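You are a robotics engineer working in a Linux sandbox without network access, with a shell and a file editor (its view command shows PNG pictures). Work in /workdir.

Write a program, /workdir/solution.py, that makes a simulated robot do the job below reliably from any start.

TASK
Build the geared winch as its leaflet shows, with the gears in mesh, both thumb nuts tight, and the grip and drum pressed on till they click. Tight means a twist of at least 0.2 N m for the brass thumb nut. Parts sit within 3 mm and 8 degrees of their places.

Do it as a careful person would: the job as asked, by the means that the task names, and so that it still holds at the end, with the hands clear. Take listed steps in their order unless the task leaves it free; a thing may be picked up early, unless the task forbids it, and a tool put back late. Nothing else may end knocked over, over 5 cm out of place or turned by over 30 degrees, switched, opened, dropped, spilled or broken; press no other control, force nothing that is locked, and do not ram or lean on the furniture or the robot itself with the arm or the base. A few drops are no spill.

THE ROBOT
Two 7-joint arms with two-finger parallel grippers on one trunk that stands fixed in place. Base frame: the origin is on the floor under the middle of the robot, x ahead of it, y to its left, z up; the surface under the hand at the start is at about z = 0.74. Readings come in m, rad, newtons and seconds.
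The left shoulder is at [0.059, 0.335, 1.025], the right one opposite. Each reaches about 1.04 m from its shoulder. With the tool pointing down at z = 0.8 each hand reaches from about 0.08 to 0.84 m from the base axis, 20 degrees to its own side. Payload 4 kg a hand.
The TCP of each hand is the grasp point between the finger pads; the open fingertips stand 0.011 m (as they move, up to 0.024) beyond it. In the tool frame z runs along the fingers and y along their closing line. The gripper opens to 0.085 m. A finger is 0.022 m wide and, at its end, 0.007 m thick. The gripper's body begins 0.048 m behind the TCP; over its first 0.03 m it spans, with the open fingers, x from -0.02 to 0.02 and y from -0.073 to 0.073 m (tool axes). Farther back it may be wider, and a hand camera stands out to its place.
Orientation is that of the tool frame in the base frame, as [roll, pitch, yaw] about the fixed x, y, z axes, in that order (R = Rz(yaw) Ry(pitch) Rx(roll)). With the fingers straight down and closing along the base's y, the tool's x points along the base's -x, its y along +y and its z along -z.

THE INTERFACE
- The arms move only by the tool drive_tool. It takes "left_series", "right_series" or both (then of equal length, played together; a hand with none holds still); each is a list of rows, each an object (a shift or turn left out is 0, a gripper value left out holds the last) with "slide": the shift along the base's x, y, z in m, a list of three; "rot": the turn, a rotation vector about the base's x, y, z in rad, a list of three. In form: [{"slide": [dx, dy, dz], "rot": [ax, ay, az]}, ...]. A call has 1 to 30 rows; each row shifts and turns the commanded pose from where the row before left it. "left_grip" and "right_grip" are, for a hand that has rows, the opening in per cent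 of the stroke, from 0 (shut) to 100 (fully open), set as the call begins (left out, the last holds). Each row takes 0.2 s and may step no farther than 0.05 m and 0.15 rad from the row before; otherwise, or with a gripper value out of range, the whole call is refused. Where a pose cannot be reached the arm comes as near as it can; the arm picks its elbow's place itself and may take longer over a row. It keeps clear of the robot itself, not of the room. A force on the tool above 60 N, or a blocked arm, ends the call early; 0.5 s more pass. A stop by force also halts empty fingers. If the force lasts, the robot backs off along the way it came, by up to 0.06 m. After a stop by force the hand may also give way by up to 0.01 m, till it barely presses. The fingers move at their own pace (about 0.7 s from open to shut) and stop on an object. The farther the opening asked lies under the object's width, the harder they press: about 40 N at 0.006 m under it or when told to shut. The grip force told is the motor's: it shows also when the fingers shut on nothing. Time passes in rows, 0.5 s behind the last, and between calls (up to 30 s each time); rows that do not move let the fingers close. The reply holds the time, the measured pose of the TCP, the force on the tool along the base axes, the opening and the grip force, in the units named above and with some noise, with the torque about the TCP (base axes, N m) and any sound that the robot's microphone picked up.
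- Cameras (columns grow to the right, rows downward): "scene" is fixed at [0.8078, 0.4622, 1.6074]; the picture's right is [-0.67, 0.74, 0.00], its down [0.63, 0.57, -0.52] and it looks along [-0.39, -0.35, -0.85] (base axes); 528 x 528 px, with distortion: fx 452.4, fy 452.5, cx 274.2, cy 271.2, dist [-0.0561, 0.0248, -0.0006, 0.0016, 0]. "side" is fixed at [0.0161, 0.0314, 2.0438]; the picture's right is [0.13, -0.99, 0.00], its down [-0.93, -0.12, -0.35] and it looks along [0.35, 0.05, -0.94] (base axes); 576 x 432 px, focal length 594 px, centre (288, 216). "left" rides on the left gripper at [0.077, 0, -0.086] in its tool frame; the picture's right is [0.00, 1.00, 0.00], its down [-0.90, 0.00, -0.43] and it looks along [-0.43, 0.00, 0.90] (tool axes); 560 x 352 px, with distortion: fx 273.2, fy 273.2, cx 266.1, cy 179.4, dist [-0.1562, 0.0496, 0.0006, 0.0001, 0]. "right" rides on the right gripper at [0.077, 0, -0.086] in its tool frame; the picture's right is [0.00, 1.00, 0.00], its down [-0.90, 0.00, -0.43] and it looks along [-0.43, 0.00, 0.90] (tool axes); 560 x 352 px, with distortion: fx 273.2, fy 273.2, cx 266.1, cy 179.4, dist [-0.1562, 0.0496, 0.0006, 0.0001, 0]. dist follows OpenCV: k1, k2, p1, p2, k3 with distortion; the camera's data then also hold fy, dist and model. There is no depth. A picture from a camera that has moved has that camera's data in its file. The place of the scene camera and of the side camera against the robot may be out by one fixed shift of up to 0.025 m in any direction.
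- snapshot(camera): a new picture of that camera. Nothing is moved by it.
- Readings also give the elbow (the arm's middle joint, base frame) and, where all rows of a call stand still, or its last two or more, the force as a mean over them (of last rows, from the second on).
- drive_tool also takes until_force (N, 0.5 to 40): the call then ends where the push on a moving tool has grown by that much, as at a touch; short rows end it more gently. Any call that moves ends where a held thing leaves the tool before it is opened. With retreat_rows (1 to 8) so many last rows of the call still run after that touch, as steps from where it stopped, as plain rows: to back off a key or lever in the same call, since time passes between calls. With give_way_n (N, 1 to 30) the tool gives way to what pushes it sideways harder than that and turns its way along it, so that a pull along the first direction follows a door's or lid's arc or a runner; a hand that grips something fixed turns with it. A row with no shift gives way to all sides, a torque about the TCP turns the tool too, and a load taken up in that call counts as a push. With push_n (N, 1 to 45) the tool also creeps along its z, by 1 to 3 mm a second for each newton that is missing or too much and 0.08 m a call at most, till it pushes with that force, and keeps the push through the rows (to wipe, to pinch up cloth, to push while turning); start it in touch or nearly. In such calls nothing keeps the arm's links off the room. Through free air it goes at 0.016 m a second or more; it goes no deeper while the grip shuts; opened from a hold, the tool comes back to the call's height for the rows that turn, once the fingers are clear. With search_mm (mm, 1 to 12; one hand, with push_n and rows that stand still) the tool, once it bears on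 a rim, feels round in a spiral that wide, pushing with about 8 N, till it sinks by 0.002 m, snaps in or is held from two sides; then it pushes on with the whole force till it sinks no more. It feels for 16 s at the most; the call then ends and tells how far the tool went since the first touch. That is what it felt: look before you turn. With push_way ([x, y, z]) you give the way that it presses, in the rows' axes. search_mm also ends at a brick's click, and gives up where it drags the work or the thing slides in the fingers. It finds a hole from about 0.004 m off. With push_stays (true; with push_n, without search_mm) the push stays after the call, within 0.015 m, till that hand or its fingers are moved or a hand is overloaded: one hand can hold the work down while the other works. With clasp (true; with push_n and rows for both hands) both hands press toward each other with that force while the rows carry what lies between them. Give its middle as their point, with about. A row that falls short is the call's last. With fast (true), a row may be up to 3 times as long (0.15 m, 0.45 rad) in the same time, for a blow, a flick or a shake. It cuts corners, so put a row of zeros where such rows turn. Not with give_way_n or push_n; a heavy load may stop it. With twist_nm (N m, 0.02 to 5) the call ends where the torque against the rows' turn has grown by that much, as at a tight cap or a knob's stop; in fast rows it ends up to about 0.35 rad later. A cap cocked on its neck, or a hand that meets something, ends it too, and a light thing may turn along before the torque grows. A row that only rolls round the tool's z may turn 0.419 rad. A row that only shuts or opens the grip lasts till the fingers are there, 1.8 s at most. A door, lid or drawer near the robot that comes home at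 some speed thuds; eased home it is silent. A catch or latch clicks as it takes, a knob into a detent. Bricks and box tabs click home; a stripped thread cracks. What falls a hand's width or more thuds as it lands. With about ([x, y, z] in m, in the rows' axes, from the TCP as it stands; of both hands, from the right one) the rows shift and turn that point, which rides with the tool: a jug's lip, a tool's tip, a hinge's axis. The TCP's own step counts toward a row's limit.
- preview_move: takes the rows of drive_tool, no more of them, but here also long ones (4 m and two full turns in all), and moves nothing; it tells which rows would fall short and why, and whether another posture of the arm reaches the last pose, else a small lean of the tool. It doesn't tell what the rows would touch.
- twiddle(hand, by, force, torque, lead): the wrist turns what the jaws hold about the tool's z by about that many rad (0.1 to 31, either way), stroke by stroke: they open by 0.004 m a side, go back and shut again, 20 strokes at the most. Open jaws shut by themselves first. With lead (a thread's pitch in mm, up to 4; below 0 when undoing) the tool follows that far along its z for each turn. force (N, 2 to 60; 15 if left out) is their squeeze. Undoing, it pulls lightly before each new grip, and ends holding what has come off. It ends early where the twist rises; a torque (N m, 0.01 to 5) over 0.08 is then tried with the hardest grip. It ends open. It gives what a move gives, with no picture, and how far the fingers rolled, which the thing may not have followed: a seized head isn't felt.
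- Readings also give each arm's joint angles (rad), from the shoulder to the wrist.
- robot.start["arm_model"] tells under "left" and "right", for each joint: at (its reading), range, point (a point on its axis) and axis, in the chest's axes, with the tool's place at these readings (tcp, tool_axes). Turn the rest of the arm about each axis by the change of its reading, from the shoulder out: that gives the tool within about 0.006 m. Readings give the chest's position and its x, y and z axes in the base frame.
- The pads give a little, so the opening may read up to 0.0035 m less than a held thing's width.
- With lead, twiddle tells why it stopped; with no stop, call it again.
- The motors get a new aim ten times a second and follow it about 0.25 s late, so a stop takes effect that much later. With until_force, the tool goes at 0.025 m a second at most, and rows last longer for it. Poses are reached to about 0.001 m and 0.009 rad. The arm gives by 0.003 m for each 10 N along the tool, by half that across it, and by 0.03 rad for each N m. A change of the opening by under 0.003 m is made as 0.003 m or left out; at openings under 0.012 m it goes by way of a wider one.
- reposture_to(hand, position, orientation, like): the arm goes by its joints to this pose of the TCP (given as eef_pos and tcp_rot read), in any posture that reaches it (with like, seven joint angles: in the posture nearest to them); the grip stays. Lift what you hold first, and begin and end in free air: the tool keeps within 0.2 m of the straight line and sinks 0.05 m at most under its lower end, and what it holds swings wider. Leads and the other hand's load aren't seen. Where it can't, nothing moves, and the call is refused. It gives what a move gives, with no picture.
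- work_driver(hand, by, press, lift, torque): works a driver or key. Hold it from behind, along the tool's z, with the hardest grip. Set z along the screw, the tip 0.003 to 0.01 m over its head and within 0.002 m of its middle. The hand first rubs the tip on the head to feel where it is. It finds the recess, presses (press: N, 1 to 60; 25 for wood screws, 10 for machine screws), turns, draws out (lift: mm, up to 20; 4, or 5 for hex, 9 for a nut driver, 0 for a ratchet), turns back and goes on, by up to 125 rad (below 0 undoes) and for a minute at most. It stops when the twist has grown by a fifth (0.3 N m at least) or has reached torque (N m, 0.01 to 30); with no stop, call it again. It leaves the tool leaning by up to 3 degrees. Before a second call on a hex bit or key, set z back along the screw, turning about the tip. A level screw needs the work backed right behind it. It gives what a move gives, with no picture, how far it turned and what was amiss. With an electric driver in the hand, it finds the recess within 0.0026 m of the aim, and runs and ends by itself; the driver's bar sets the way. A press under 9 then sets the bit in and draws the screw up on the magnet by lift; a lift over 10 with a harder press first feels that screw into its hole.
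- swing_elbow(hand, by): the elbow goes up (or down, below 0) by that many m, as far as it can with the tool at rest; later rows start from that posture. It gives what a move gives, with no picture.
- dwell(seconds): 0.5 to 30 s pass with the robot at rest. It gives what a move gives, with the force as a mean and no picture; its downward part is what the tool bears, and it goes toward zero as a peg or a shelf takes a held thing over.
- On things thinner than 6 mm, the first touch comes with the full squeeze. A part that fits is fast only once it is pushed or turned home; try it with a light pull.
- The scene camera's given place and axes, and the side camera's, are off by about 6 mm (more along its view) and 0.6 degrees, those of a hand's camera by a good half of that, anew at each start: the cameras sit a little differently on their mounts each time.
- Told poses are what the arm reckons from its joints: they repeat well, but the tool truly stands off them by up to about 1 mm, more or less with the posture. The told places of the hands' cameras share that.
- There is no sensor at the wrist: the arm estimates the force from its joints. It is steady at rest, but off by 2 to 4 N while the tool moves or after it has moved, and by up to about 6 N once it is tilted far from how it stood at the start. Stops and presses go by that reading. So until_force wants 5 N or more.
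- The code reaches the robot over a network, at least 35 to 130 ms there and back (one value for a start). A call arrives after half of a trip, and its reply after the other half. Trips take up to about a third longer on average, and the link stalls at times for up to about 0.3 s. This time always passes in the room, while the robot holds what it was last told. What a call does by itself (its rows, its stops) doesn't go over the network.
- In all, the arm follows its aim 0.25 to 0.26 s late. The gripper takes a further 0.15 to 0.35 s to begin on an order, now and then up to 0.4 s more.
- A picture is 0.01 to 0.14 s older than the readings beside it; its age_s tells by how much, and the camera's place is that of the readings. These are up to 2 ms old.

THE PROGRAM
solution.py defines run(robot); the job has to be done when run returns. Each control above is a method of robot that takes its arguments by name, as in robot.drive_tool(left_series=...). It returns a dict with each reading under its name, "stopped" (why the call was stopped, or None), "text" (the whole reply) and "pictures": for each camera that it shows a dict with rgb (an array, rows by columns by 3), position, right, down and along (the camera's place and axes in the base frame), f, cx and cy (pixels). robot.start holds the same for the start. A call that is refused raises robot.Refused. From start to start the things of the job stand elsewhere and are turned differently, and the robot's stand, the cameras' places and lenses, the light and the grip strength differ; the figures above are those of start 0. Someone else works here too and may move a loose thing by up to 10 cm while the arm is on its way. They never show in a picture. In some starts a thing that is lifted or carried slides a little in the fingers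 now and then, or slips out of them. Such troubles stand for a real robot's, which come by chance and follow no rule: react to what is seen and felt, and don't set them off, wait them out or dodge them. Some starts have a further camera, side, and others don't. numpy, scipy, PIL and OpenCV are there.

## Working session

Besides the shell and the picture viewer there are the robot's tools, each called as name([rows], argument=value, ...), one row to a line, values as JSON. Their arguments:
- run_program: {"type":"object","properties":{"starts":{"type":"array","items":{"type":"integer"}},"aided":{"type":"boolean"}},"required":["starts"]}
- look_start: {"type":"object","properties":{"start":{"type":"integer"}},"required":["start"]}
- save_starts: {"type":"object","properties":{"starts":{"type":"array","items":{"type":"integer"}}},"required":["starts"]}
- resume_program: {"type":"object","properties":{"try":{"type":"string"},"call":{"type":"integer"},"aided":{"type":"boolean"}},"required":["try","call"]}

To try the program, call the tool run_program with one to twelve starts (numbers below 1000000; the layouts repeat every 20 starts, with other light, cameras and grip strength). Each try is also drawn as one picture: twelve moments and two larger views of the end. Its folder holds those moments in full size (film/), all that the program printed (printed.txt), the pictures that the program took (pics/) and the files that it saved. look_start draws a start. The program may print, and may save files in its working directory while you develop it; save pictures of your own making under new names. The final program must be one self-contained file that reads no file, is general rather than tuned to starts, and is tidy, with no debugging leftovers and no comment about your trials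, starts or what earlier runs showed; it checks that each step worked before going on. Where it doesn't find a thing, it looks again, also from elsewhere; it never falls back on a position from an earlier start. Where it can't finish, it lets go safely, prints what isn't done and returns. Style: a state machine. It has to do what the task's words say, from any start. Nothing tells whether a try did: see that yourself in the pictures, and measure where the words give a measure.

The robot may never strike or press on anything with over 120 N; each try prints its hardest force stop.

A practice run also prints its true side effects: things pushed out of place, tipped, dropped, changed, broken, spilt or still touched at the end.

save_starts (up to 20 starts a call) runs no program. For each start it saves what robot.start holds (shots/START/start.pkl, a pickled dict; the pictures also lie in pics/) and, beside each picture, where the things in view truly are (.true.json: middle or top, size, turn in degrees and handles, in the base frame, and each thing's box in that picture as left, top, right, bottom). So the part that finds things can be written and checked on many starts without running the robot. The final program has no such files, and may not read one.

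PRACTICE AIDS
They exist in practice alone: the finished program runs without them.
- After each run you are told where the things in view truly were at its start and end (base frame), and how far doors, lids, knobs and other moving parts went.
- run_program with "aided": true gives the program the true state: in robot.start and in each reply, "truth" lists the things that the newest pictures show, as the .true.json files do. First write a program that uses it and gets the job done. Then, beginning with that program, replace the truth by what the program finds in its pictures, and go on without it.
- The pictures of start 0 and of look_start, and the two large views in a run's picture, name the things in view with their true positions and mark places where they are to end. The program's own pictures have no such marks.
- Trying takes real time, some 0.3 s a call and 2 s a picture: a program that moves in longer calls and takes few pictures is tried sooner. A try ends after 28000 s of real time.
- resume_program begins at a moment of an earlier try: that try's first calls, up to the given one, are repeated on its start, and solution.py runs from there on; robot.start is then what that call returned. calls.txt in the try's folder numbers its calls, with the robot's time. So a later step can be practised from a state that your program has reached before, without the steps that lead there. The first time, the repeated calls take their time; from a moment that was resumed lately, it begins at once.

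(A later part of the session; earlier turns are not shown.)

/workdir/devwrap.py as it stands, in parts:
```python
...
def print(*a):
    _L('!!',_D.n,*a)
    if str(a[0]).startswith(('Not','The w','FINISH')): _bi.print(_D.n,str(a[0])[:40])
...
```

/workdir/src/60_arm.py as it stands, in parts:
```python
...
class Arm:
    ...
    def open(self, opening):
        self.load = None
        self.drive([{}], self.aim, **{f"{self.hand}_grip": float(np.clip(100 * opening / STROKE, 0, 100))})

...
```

```bash
cd /workdir; cat src/60_arm.py src/70_room.py
```

```text
# ---------------------------------------------------------------- an arm

class Setback(Exception):
    """Something did not go as planned; the state machine decides how to go on."""


class Loss(Setback):
    """The hand no longer has its part; `part` is where it last held it."""

    def __init__(self, why, part):
        super().__init__(why)
        self.part = part


class Arm:
    def __init__(self, robot, hand):
        self.robot, self.hand, self.reply = robot, hand, robot.start
        self.side = 1 if hand == "left" else -1
        self.kinematics = Kinematics(robot.start["arm_model"][hand], np.array(robot.start["chest position"]))
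        self.home = Pose([0.3, 0.38 * self.side, 1.0], pointing_down(np.pi))
        self.aim = self.pose  # the commanded pose, from which rows count
        self.mount = np.zeros(6)
        self.plate = None  # where the plate is by this arm's readings
        self.load = None
        self.clicks = 0
        self.missed_postures = []

    def reading(self, name):
        return np.array(self.reply[f"{self.hand}_{name}"])

    @property
    def pose(self):
        return Pose(self.reading("eef_pos"), Rotation.from_euler("xyz", self.reading("tcp_rot")).as_matrix())

    @property
    def points(self):
        """The hand and its load, in the tool's axes."""
        opening = round(float(self.reading("opening")), 3)
        return np.concatenate([finger_points(opening, opening), HOUSING, *([self.load.hull] if self.load else [])])

    def grips(self, waist):
        return -3.8 * MM < self.reading("opening") - waist.width * MM < 2 * MM

    def joints_for(self, pose):
        """Joint angles for a pose that keeps the hand and the wrist off the trunk and the other arm, or None."""
        ahead, aside, _ = (pose.pos - self.kinematics.hand * pose.axis) * [1, self.side, 1]
        is_free = pose.pos[1] * self.side > -0.25 and ahead > (0.06 if aside > -0.2 else 0.42)
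        joints = self.kinematics.solve(pose) if is_free else None
        return joints if joints is not None and joints[0] * self.side > -1.25 else None

    def reluctance(self, pose):
        """The drawback of a pose within reach: a long roll, a wrist turned over, a posture that it failed to get to."""
        joints = self.joints_for(pose)
        failures = sum(abs(joints - other)[:6].max() < 0.4 for other in self.missed_postures)
        return 0.03 * abs(self.roll_to(pose)) + 2 * (joints[5] < 0) + 8 * failures

    def can_glide(self, poses):
        """Whether the arm reaches all these poses without turning its wrist over."""
        joints = list(takewhile(lambda found: found is not None, map(self.joints_for, poses)))
        return len(joints) == len(poses) and np.ptp(joints, axis=0).max() < 1.5

    def note(self, reply, aim=None):
        """Take in a reply; returns whether the call ran to its end."""
        self.reply = reply
        reached = aim is not None and not reply["stopped"] and np.linalg.norm(aim.pos - self.pose.pos) < 3.5 * MM
        self.aim = aim if reached else self.pose
        self.clicks += bool(re.search(r"heard:.*(snap|click)", reply["text"]))
        if self.load and not self.grips(self.load.grasp.waist):
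            self.lose("has left the fingers")
        return not reply["stopped"]

    def lose(self, how):
        part, self.load = Part(self.load.kind, self.pose @ self.load.pose), None
        raise Loss(f"the {part.kind.name} {how}", part)

    def drive(self, rows, aim=None, **options):
        return self.note(self.robot.drive_tool(**{f"{self.hand}_series": rows}, **options), aim)

    def glide(self, goal, step=15 * MM, **options):
        """Go straight to a pose."""
        shift, spin = goal.pos - self.aim.pos, turn_vector(goal.rot @ self.aim.rot.T)
        count = int(np.clip(np.ceil(max(np.linalg.norm(shift) / step, np.linalg.norm(spin) / 0.1)), 1, 29))
        rows = [{"slide": (shift / count).tolist(), "rot": (spin / count).tolist()}] * count
        return self.drive(rows + [{}], goal, **options)

    def roll_to(self, goal):
        """The turn about the tool's z that brings the last joint to its angle at a pose."""
        return (self.joints_for(goal)[6] - self.reading("joint angles")[6]) * self.kinematics.signs[6]

    def swing(self, goal, joints=None, halvings=2):
        """Go by the joints to a pose, with the elbow up; a way that bends too far for one call is gone in halves."""
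        joints = self.joints_for(goal) if joints is None else joints
        try:
            reply = self.robot.reposture_to(hand=self.hand, position=goal.pos.tolist(), like=joints.tolist(),
                                            orientation=Rotation.from_matrix(goal.rot).as_euler("xyz").tolist())
        except self.robot.Refused:
            if not halvings:
                raise
            halfway = (self.reading("joint angles") + joints) / 2
            self.swing(self.kinematics.forward(halfway)[0], halfway, halvings - 1)
            self.swing(goal, joints, halvings - 1)
        else:
            if not self.note(reply, goal):
                raise Setback(reply["stopped"])

    def push_down(self, force, **options):
        self.drive([{}] * 5, push_n=force, push_way=[0, 0, -1], **options)

    def open(self, opening):
        self.load = None
        self.drive([{}], self.aim, **{f"{self.hand}_grip": float(np.clip(100 * opening / STROKE, 0, 100))})

    def shut(self):
        self.open(0.0)

    def look(self):
        self.drive([{}], self.aim)
        picture = self.robot.snapshot(camera=self.hand)["pictures"][self.hand]
        return View(picture, self.mount, self.pose.apply(CAMERA_ON_TOOL))


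# ---------------------------------------------------------------- the room, and planning moves in it

TIGHT = 1.2 * MM
ROOMY = 12 * MM
HOVER_Z = 0.875


@dataclass(frozen=True)
class Choice:
    """A tool pose to work at, its drawback, and how far above its rest a part is let go there."""
    tool: Pose = None
    cost: float = np.inf
    drop: float = 0.0


@dataclass(frozen=True)
class Seat:
    """A part's pose at rest, the spins about its axis (degrees) that do as well, and its depth on a peg or in a hole."""
    pose: Pose
    spins: range
    depth: float = 0.0

    def choices(self, load):
        drops = np.arange(0, max(self.depth - 5 * MM, MM), 3 * MM)[:6]
        tools = [self.pose.spun(spin * DEG) @ load.pose.inverse() for spin in self.spins]
        return [Choice(tool.shifted(UP * drop), drop / (3 * MM) + 0.1 * abs(tool.rot[0, 0]), drop)
                for tool in tools for drop in drops]


@dataclass(frozen=True)
class Spot:
    """A free place on the board, where a part is set down as nearly upright as the grasp allows."""
    point: np.ndarray

    def choices(self, load):
        for pitch in range(-60, 61, 10):
            rot = pointing_down(0) @ turn([0, pitch * DEG, 0])
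            held = Part(load.kind, Pose(rot=rot) @ load.pose)
            tool = Pose(-np.array([*held.middle[:2], held.hull[:, 2].min()]), rot)
            cost = held.pose.tilt / (4 * DEG) + abs(pitch) / 60
            for yaw, drop in product(range(0, 360, 30), (0, 8 * MM)):
                yield Choice(Pose(self.point + UP * drop).spun(yaw * DEG) @ tool, cost + drop / (4 * MM), drop)


class Room:
    def __init__(self, arms):
        self.arms = arms
        self.plate = Pose([0.45, 0, PLATE_Z])
        self.leaflet = None
        self.loose = []
        self.built = {}

    def fixed(self, blocks):
        return [block.placed(self.plate) for block in blocks]

    @property
    def leaflet_block(self):
        return LEAFLET.placed(self.leaflet) if self.leaflet else LEAFLET_UNKNOWN.placed(self.plate)

    def things(self, without=None):
        """All that stands on the bench, as blocks."""
        parts = [part for part in [*self.loose, *self.built.values()] if part is not without]
        return [self.leaflet_block, *self.fixed([WALL, *FIXTURES]), *(block for part in parts for block in part.blocks)]

    def supports(self, kind):
        """What a part of this kind may have come to rest on."""
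        parts = [*self.built.values(), *(part for part in self.loose if part.kind is BRIDGE is not kind)]
        return [*self.fixed(SURFACES + FIXTURES), *(block for part in parts for block in part.blocks)]

    def is_racked(self, part):
        return part.kind is AXLE and any(np.linalg.norm(part.pose.pos - (self.plate @ slot).pos) < 4 * MM for slot in RACK_SLOTS)

    def forget(self, part):
        self.loose = [other for other in self.loose if other is not part]
        self.built = {step: other for step, other in self.built.items() if other is not part}

    def shift_board(self, move):
        self.plate = move @ self.plate
        for arm in self.arms:
            arm.plate = move @ arm.plate
        for part in [*self.loose, *self.built.values()]:
            part.pose = move @ part.pose

    def in_the_way(self, arm):
        """What a travelling hand keeps clear of."""
        hands = [hand_block(other.pose) for other in self.arms if other is not arm]
        return [*self.fixed([LITTER]), *hands, *self.things()]

    def clear_of_all(self, arm, tool, way, points):
        """The nearest pose along a way at which a hand is in free air."""
        blocks = self.in_the_way(arm)
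        poses = (tool.shifted(way * distance) for distance in np.arange(0, 0.2, 5 * MM))
        return next((pose for pose in poses if clearance(blocks, pose.apply(points), 1) > ROOMY + 3 * MM),
                    tool.shifted(way * 0.08))

    def route(self, arm, goal, lowest):
        """Poses by which the arm can swing to a goal, or None; short and low, but by no detour below the `lowest`."""
        if arm.joints_for(goal) is None:
            return None
        here, blocks, points = arm.aim, self.in_the_way(arm), arm.points
        margin = min(clearance(blocks, pose.apply(points), ROOMY) for pose in (here, goal)) - 4 * MM

        @lru_cache(None)
        def is_clear(*ends):
            start, end = (arm.reading("joint angles") if pose is here else arm.joints_for(pose) for pose in ends)
            if start is None or end is None:
                return False
            count = int(abs(end - start) @ [80, 80, 40, 60, 30, 30, 10]) + 2
            poses = (arm.kinematics.forward(joints)[0] for joints in np.linspace(end, start, count, endpoint=False))
            return all(clearance(blocks, pose.apply(points), ROOMY) >= margin for pose in poses)

        def detours(pose):
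            inward = unit((arm.kinematics.shoulder - pose.pos) * [1, 1, 0])
            steps = ((0.02, 0), (0.05, 0), (0.05, 0.06), (0.1, 0.03), (0.16, 0.1))
            return enumerate([[], *([pose.shifted(UP * up + inward * back)] for up, back in steps)])

        hubs = [(0, []), (7 - 2 * lowest, [Pose([0.38, (here.pos[1] + goal.pos[1]) / 2, 1.0], arm.home.rot)])]
        ends = [(rank + 20 * (rank < lowest), last) for rank, last in detours(goal) if arm.can_glide([goal, *last])]
        ranked = sorted(product(detours(here), hubs, ends), key=lambda legs: sum(leg[0] for leg in legs))
        routes = ([stop for _, leg in legs for stop in leg] + [goal] for legs in ranked)
        return next((stops for stops in routes if all(is_clear(*pair) for pair in pairwise([here, *stops]))), None)

    def viewpoint(self, arm, point, back, yaw, pitch=0):
        """A free pose that points the tool at a place from a distance, leaning no more than it must; or None."""
        across = np.cross(UP, unit((point - arm.kinematics.shoulder) * [1, 1, 0]))
        blocks = self.in_the_way(arm)
        for farther, lean in product((0, 0.03), (0, -10, 10, -20, 20, -30)):
            rot = turn(across * lean * DEG) @ pointing_down(yaw * DEG) @ turn([0, pitch * DEG, 0])
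            pose = Pose(point - (back + farther) * rot[:, 2], rot)
            if arm.joints_for(pose) is not None and clearance(blocks, pose.apply(arm.points), ROOMY) >= ROOMY:
                return pose
        return None

    def viewpoints(self, arm, point, back):
        """Poses round a place: first two that see it from opposite sides, then the most different others."""
        poses = [pose for yaw in range(0, 360, 30) if (pose := self.viewpoint(arm, point, back, yaw))]
        eye = {pose: unit(pose.apply(CAMERA_ON_TOOL) - point) for pose in poses}
        roll = {pose: abs(arm.roll_to(pose)) for pose in poses}
        pairs = combinations(sorted(poses, key=roll.get), 2)
        chosen = list(max(pairs, default=poses, key=lambda pair: np.linalg.norm(eye[pair[0]] - eye[pair[1]])
                          - 0.02 * roll[pair[0]] - 0.3 * abs(eye[pair[0]][2] - eye[pair[1]][2])))
        while len(chosen) < min(4, len(poses)):
            chosen.append(max(poses, key=lambda pose: min(np.linalg.norm(eye[pose] - eye[c]) for c in chosen)))
        return chosen

    def resting_places(self, kind, near):
        """Places where a part can be put by, to be taken up afresh; the roomiest first."""
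        if kind is BRIDGE:
            return [Seat(self.plate @ BRIDGE_REST, range(0, 360, 180))]
        spots = level_grid(self.plate @ at_mm(-30, 0, -14), 0.1, 0.34, 20 * MM).reshape(-1, 3)
        blocks = [*self.things(), *self.fixed(SURFACES[2:])]
        room = np.min([block.distance(spots + UP * 5 * MM) for block in blocks], axis=0)
        best = np.argsort(0.05 * np.linalg.norm(spots - near, axis=1) - np.minimum(room, 70 * MM))
        return [Spot(spot) for spot in spots[best[:9:4]]]

    def way_from_under(self, points):
        """The shift, away from the plate's middle line, after which no built part overhangs these points."""
        blocks = [block for part in self.built.values() for block in part.blocks]
        way = self.plate.rot[:, 0] * np.sign(self.plate.inverse().apply(points)[:, 0].mean())

        def is_free(shift):
            return not any(((block.gaps(points + shift)[0] < 2 * MM) & (points[:, 2] < block.low[2])).any()
                           for block in blocks)

        return next(filter(is_free, np.outer(np.arange(0, 0.06, 2 * MM), way)), np.zeros(3))

    def way_into_the_open(self, part):
        """The level shift that gives a part the most room, without running it into anything or off the table."""
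        blocks, hull = [*self.things(without=part), *self.fixed(SURFACES[2:])], part.hull + UP * 2 * MM

        def room(shift):
            return min(clearance(blocks, hull + shift, 25 * MM), (hull + shift - self.plate.pos)[:, 0].min() + 0.2)

        paths = (np.outer(np.arange(5, 45, 5) * MM, turn(UP * angle * DEG)[0]) for angle in range(0, 360, 15))
        shifts = [shift for path in paths for shift in takewhile(lambda shift: room(shift) > -4 * MM, path)]
        return max(shifts, key=lambda shift: room(shift) + np.linalg.norm(shift) / 20, default=None)


class Planner:
    """Chooses how a hand takes a part and how it stands to put it down."""

    def __init__(self, room, part=None):
        self.arms, self.surfaces, self.things = room.arms, room.fixed(SURFACES), room.things(without=part)

    def best(self, arm, choices, fingers, limit=np.inf, backwards=False):
        """The choice with the least drawback that the arm can reach, and leave upwards and perhaps backwards too."""
        best = Choice(cost=limit)
        for choice in sorted(choices, key=lambda choice: choice.cost):
            if choice.cost >= best.cost - 0.1:
                break
            tool = choice.tool
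            poses = [tool, *(tool.shifted(way * max(HOVER_Z - tool.pos[2], 0.03) / max(way[2], 0.7))
                             for way in [UP, -tool.axis][:1 + backwards])]
            if clearance(self.surfaces, tool.apply(fingers), TIGHT) < TIGHT or not arm.can_glide(poses):
                continue
            room = clearance(self.things, tool.apply(fingers), ROOMY)
            cost = choice.cost + ramp(room, ROOMY, TIGHT) ** 2 + arm.reluctance(tool)
            if room >= TIGHT and cost < best.cost:
                housing = np.concatenate([pose.apply(HOUSING) for pose in poses])
                blocks = [*self.surfaces, *self.things, *(hand_block(a.home) for a in self.arms if a is not arm)]
                if clearance(blocks, housing, ROOMY) >= ROOMY / 2:
                    best = Choice(tool, cost, choice.drop)
        return best if best.tool else Choice()

    def pick(self, arm, part, grasp, limit):
        ends = [part.pose, part.flipped] if part.kind.reversible else [part.pose]
        tools = [end.spun(way * DEG) @ grasp.tool for end in ends for way in grasp.waist.ways]
        choices = [Choice(tool, ((np.pi - tool.tilt) / (35 * DEG)) ** 2 + 0.1 * abs(tool.rot[0, 0]) + 3 * tool.rot[2, 1] ** 2)
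                   for tool in tools if tool.tilt > 115 * DEG]
        return self.best(arm, choices, grasp.fingers, limit, backwards=True)

    def place(self, arm, load, goal, limit=np.inf):
        return self.best(arm, goal.choices(load), load.grasp.fingers, limit)

    def plan(self, arm, part, goal):
        """The grasp that suits both the part and the goal best, or None."""
        best, limit = None, np.inf
        for grasp in grasps(part.kind, isinstance(goal, Seat)):
            if grasp.cost > limit - 0.25:
                break
            pick = self.pick(arm, part, grasp, limit - grasp.cost)
            if pick.tool:
                load = Load(part.kind, grasp.tool.inverse().spun(-grasp.waist.ways[0] * DEG), grasp)
                place = self.place(arm, load, goal, limit - grasp.cost - pick.cost)
                if place.tool:
                    limit = grasp.cost + pick.cost + place.cost
                    best = Grasp(pick.tool, grasp.waist, grasp.opening, limit)
        return best
```

```bash
cd /workdir; awk 'length>120{print FILENAME":"FNR": "length": "$0}' src/*.py; cat src/*.py > /tmp/fin.py; python - <<'E'
import ast,re,collections
s=open('/tmp/fin.py').read(); t=ast.parse(s)
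names=[]
for n in ast.walk(t):
    if isinstance(n,(ast.FunctionDef,ast.ClassDef)): names.append(n.name)
for n in t.body:
    if isinstance(n,ast.Assign):
        for x in ast.walk(n.targets[0]):
            if isinstance(x,ast.Name): names.append(x.id)
    if isinstance(n,(ast.Import,ast.ImportFrom)): names+=[a.asname or a.name for a in n.names]
for n in ast.walk(t):
    if isinstance(n,ast.Attribute) and isinstance(n.ctx,ast.Store): names.append(n.attr)
for n in sorted(set(names)):
    c=len(re.findall(r'\b'+n+r'\b',s))
    if c<2: print('unused',n)
E
grep -n -i -E 'trial|debug|start [0-9]|earlier run|truth|open\(' /tmp/fin.py | head -20; cat ed.py; cat devwrap.py | head -80
```

```text
src/30_solid.py:156: 121:     clear = clearness(here, brightness) * view.sample(view.trust, across[:, 2:-2]) * ((here >= before) & (here >= after))
src/44_find.py:64: 124:         score = np.maximum(score, cv2.GaussianBlur(likeness, (0, 0), size) - cv2.GaussianBlur(likeness, (0, 0), 2.2 * size))
src/44_find.py:140: 121:     """How much less likely a part is for reaching into its support, being a built one or being steel without a glint."""
src/44_find.py:149: 121:         return max((hole_in(view, pose) for view in views if unit(pose.pos - view.pos) @ pose.axis > 0.35), default=0.12)
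src/46_check.py:15: 121:     steps = [step for step in done if step.meshes and not coming.fastening or step.kind is BRIDGE and coming.kind is NUT]
src/46_check.py:22: 125:                    *((step.kind.shape, at_mm(0, step.y, step.home)) for step in done if step.kind in (PILLAR, BRIDGE, NUT))])
src/50_hand.py:89: 125:         yield from with_openings(Pose(tip - rot[:, 2] * fingertip(shape.height), rot), waist, 7 + abs(side) / 9 - beyond / 6)
src/70_room.py:20: 121:     """A part's pose at rest, the spins about its axis (degrees) that do as well, and its depth on a peg or in a hole."""
src/70_room.py:73: 129:         return part.kind is AXLE and any(np.linalg.norm(part.pose.pos - (self.plate @ slot).pos) < 4 * MM for slot in RACK_SLOTS)
src/70_room.py:210: 126:         choices = [Choice(tool, ((np.pi - tool.tilt) / (35 * DEG)) ** 2 + 0.1 * abs(tool.rot[0, 0]) + 3 * tool.rot[2, 1] ** 2)
src/80_machine.py:142: 123:         return Seat((plate @ at_mm(0, step.y, step.rest)).spun(heading), range(0, 360, 180 if step.kind is BRIDGE else 15),
src/80_machine.py:223: 126:         """The longer the step's part is missed, the fainter the sightings that count, but not where it was sought in vain."""
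src/80_machine.py:327: 126:         self.travel(self.room.clear_of_all(arm, self.place.tool.shifted(UP * (seat.depth - self.place.drop)), UP, arm.points))
unused __matmul__
unused carry
unused drag
unused finish
unused inspect
unused locate
unused orient
unused put_by
unused recover
unused retrieve
unused review
unused wrap
670:def hole_is_open(views, place):
891:        trials = [(fit(kind.shape, views, pose, slack, (8, 6, 4, 3))[0], slack)
895:        trials = [(pose, LEANING) for pose in ranked[:6]]
897:            trials += [(pose, RESTING) for pose in ranked if abs(pose.tilt - tilt) < 0.01][:1]
899:    for start, slack in trials:
915:        taken = hole_is_open(views, rough.pose.pos + UP * RACK_DEPTH)
961:        return float(not hole_is_open(views, seat.pos - UP * step.rest * MM)), seat
1200:    def open(self, opening):
1205:        self.open(0.0)
1379:    def way_into_the_open(self, part):
1569:            self.arm.open(STROKE)
1598:        arm.open(opening)
1723:        arm.open(self.opening)
1730:            arm.open(self.opening)
1748:        part, shift = self.part, self.room.way_into_the_open(self.part)
1800:        arm.open(self.opening)
1815:        arm.open(self.opening)
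1923:            arm.open(self.opening)
1934:                self.arm.open(self.opening)
def sub(p,a,b):
    p='/workdir/'+p; s=open(p).read(); assert s.count(a)==1,(p,a,s.count(a)); open(p,'w').write(s.replace(a,b))
def between(p,a,b,new):
    p='/workdir/'+p; s=open(p).read(); assert s.count(a)==1,(p,a,s.count(a)); i=s.index(a); j=s.index(b,i+len(a)) if b else len(s); open(p,'w').write(s[:i]+new+s[j:])
H,A,R,M,F,K,C='src/50_hand.py','src/60_arm.py','src/70_room.py','src/80_machine.py','src/44_find.py','src/40_kit.py','src/46_check.py'


# ======== DEV WRAPPER
import resource as _rs, pickle as _pk, builtins as _bi, time as _tm, traceback as _tb
_log=open('log.txt','w'); np.set_printoptions(precision=1,suppress=True,linewidth=220)
def _L(*a): _bi.print(*a,file=_log,flush=True)
def print(*a):
    _L('!!',_D.n,*a)
    if str(a[0]).startswith(('Not','The w','FINISH')): _bi.print(_D.n,str(a[0])[:40])
_T0=_tm.time()
class _D: spoil={}; stop=99; known=[]; n=0; shots=[]; state=''; B=None; truth=None; override=True; drops=set(); rng=np.random.default_rng(1)
def _flush(): _pk.dump(_D.shots,open('shots%04d.pkl'%_D.n,'wb')); _D.shots=[]
class _Proxy:
    def __init__(s,r): s._r=r; s.start=r.start; s.Refused=r.Refused
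    def __getattr__(s,name):
        def call(**k):
            _D.n+=1
            try: r=getattr(s._r,name)(**k)
            except s.Refused as e: _L('  ',_D.n,'REFUSED',str(e)[:20],np.array(k.get('position',0))*1e3); raise
            h=k.get('hand') or k.get('camera') or ('left' if 'left_series' in k else 'right')
            if name=='snapshot':
                a=[a for a in _D.B.arms if a.hand==h][0]; _D.truth=r.get('truth'); _D.known=[t for t in _D.known if _D.n-t['n']<40 and not any(t['name']==u['name'] and np.linalg.norm(np.subtract(t['centre'],u['centre']))<.002 for u in _D.truth or [])]+[dict(u,n=_D.n) for u in _D.truth or []]; p=dict(r['pictures'][h]); p['rgb']=cv2.imencode('.png',p['rgb'])[1]
                _D.shots.append(dict(n=_D.n,tag='%s %d %s'%(_D.state,17-len(_D.B.todo),_D.B.step.kind.name),hand=h,pic=p,pos=a.reading('eef_pos'),rot=a.reading('tcp_rot'),truth=_D.truth,mount=a.mount,plate=(_D.B.room.plate.pos,_D.B.room.plate.rot),aplate=a.plate and (a.plate.pos,a.plate.rot),load=a.load and (a.load.pose.pos,a.load.pose.rot)))
                if len(_D.shots)>=30: _flush()
                return r
            ex=[l for l in r['text'].split('\n') if not l.startswith(('left_','right_','chest','time','stopped','head','stops so','left joints','right joints'))]
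            o={a:b for a,b in k.items() if a in('until_force','push_n','search_mm','left_grip','right_grip')}
            if r['stopped'] or ex or 'push_n' in o or k.get(h+'_grip')==0:
                _L('  ',_D.n,name[:5],h[0],'t%.0f'%r['time'],np.array(r[h+'_eef_pos'])*1e3,'F',np.array(r[h+'_ft_force']),'w%.1f'%(r[h+'_opening']*1e3),*['%s=%.0f'%(a[:5],b) for a,b in o.items()],(r['stopped'] or '').replace('the force on the tool changed by as much as was asked','FELT').split('; the commanded')[0][:130],*ex)
            return r
        return call
def _tr(kind,p):
    T=[t for t in (_D.known if _D.state=='survey' else _D.truth or []) if kind.name.split()[-1] in t['name'] and (kind.name.split()[0] in t['name'])]
    if not T: return ''
    t=min(T,key=lambda t:np.linalg.norm(np.array(t['centre'])-p)); return 'err %s tilt %s'%((p-t['centre'])*1e3,t['tilt'])
def _spy(name,fmt):
    f=globals()[name]
    def g(*a,**k):
        t=_tm.process_time(); r=f(*a,**k); _L('    %s %.1fs'%(name,_tm.process_time()-t),fmt(a,r)); return r
    globals()[name]=g
def _pp(k,p): return '%s tilt %.0f hd %.1f %s'%(Part(k,p).middle*1e3,p.tilt/DEG,p.heading/DEG,_tr(k,Part(k,p).middle))
_spy('calibrate',lambda a,r:'%d views %s %s hd %.1f rms %.2f'%(len(a[0]),r[0]*1e3,r[1].pos*1e3,r[1].heading*1e3,r[2]))
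_spy('pinpoint',lambda a,r:'%s %.2f %s'%(a[0].name,r[0],_pp(a[0],r[1])))
_spy('identify',lambda a,r:'%s %d views %.2f %s'%(a[0].kind.name,len(a[1]),r[0],_pp(a[0].kind,r[1]) if a[0].kind is AXLE else ''))
_spy('likeliest',lambda a,r:'%d of %d; '%(len(r),len(a[0]))+'; '.join('%.2f %s %s'%(sc,(p.middle*1e3).round(),_tr(p.kind,p.middle)) for sc,p in sorted(a[1],key=lambda x:-x[0])[:99] if p.kind is _D.B.step.kind and sc>FAINT)[:330])
_spy('find_leaflet',lambda a,r:r and '%s %.0f'%(r.pos*1e3,r.heading/DEG))
_spy('find_on_peg',lambda a,r:'%.2f d %s %s'%(r[0],(r[1].pos-a[2].pos)*1e3,_pp(a[0].kind,r[1])))
_sp0=shifted_plate
def shifted_plate(v,p,d):
    r=_sp0(v,p,d)
    if r: print('PLATE SHIFTED',(r.pos-p.pos)*1e3,round((r.heading-p.heading)/DEG,1))
    return r
_fop=find_on_peg
def find_on_peg(step,views,seat,highest):
    r=_fop(step,views,seat,highest)
    T=[t for t in _D.truth or [] if step.kind.name.split()[-1] in t['name'] and np.linalg.norm((t['centre']-seat.pos)[:2])<.004]
    if T and _D.override:
        z=T[0]['centre'][2]-step.kind.shape.height/2-PLATE_Z
        if (r[0]<FAIR or (r[1].pos[2]-PLATE_Z>(step.home+4)*MM and (_D.B.fastened or not step.fastening))) and z<(step.home+2 if _D.B.fastened or not step.fastening else 50)*MM:
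            print('FALSE ALARM',step.kind.name,r[0],r[1].pos-seat.pos); return 1,Pose([*seat.pos[:2],z+PLATE_Z],seat.rot)
    return r
_wfu=Room.way_from_under
def _wfu2(s,p):
    r=_wfu(s,p)
    if r.any(): print('FROM UNDER',r*1e3)
    return r
Room.way_from_under=_wfu2
_plan=Planner.plan
def _plan2(s,arm,part,goal):
    t=_tm.process_time(); r=_plan(s,arm,part,goal)
    if _D.state=='pick' or not r: _L('    plan %.1fs'%(_tm.process_time()-t),arm.hand,r and 'lean %.0f tip %s open %.0f cost %.2f tooltilt %.0f'%(np.arccos(min(1,abs(r.tool.axis@part.pose.axis)))/DEG,part.pose.inverse().apply(r.tool.apply(UP*fingertip(r.waist.width*MM)))*1e3,r.opening*1e3,r.cost,180-r.tool.tilt/DEG))
    return r
Planner.plan=_plan2
def _hook(name):
    f=getattr(Builder,name)
    def g(s):
        _D.state=name
        if name in('locate','survey','recover','screw','press','finish','put_by','drag'):
            _L(_D.n,name.upper(),17-len(s.todo),s.todo[0].kind.name if s.todo else '','t%.0f real%.0f'%(s.arm.reply['time'],_tm.time()-_T0))
        k=17-len(s.todo)
```

```bash
cd /workdir; python - <<'E'
import glob,re
for f in sorted(glob.glob('runs/02[0-5]_start*/log.txt')+glob.glob('runs/01[5-9]_start*/log.txt')):
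    seq=[];out=[]
    for l in open(f):
        if ' SCREW ' in l and not l.startswith('!!'):
            if seq: out.append(' '.join(seq))
            seq=[]
        m=re.search(r'twidd.*rolled: ([-\d.]+)',l)
        if m: seq.append('%.1f%s'%(float(m[1]),'T' if 'torque' in l else '') if float(m[1])>1 else '%.2f%s'%(float(m[1]),'T' if 'torque' in l else ''))
    if seq: out.append(' '.join(seq))
    if out: print(f[5:18],' | '.join(out))
E
```

```text
017_start72/l 14.7 12.6 10.9T 0.04T | 16.9 12.9 7.4T 0.02T
017_start74/l 14.8 12.6 10.1T 0.38T 0.04T | 16.5 12.7 8.1T 0.02T
017_start75/l 14.8 12.6 10.1T 0.04T
017_start78/l 14.8 12.6 10.6T 0.38T 0.04T | 14.8 15.7 7.0T 0.38T 0.04T
017_start79/l 14.5 12.6 11.0T 0.02T | 15.4 12.6 10.5T 0.80T 3.0T 0.00T
017_start80/l 14.8 12.6 10.1T 0.38T 0.02T | 14.8 15.7 7.0T 0.38T 0.02T
017_start81/l 15.0 12.6 10.1T 0.00T
017_start83/l 16.8 15.7 4.7T 0.02T | 15.7 12.6 9.4T 0.04T
020_start105/ 14.8 12.6 10.5T 0.38T 0.02T | 14.8 12.6 10.5T 0.38T 0.02T
020_start107/ 16.6 12.6 8.3T 0.38T 0.02T | 15.7 12.6 9.7T 0.04T
020_start110/ 16.4 12.6 8.7T 0.23T | 17.5 12.6 7.7T 0.30T
020_start111/ 15.2 12.6 10.5T 0.04T | 17.6 12.6 7.4T 0.02T
023_start115/ 16.4 12.6 9.2T 0.04T | 15.5 12.6 9.7T 0.04T
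023_start116/ 16.8 12.6 8.7T 0.38T 0.04T | 15.7 12.6 9.7T 0.02T
023_start118/ 14.8 12.6 11.0T 0.26T | 14.8 12.6 10.5T 0.26T
023_start119/ 14.5 12.6 10.5T 0.04T | 17.1 15.5 5.2T 0.38T 0.04T
023_start121/ 15.0 12.6 9.7T 0.02T
023_start122/ 14.5 12.6 10.5T 0.30T
025_start200/ 14.8 15.7 7.4T 0.38T 0.02T | 16.4 15.7 5.6T 0.38T 0.02T
025_start201/ 15.0 12.6 11.1 0.04T | 15.0 12.6 11.2T 0.02T
025_start202/ 14.5 12.6 11.0T 0.38T 0.04T | 15.4 12.6 10.1T 0.38T 0.02T
025_start203/ 15.2 12.6 10.2T 0.02T | 15.2 15.7 7.1T 0.04T
025_start204/ 14.5 12.6 10.5T 0.02T | 14.5 12.6 11.0T 0.02T
025_start205/ 14.8 12.6 10.9T 0.04T | 14.8 12.6 10.9T 0.04T
025_start206/ 14.3 16.1 7.0T 0.37T 0.00T | 15.2 15.7 7.4T 0.02T
025_start207/ 15.0 15.7 7.3T 7.2T 0.37T 0.80T 0.63T | 0.30T | 15.7 15.7 7.3 0.19T
025_start208/ 14.7 12.6 11.0T 0.02T | 14.5 12.7 11.0T 0.02T
025_start209/ 15.0 12.6 10.1T 0.40T 0.04T | 15.9 12.6 9.4T 0.02T
```

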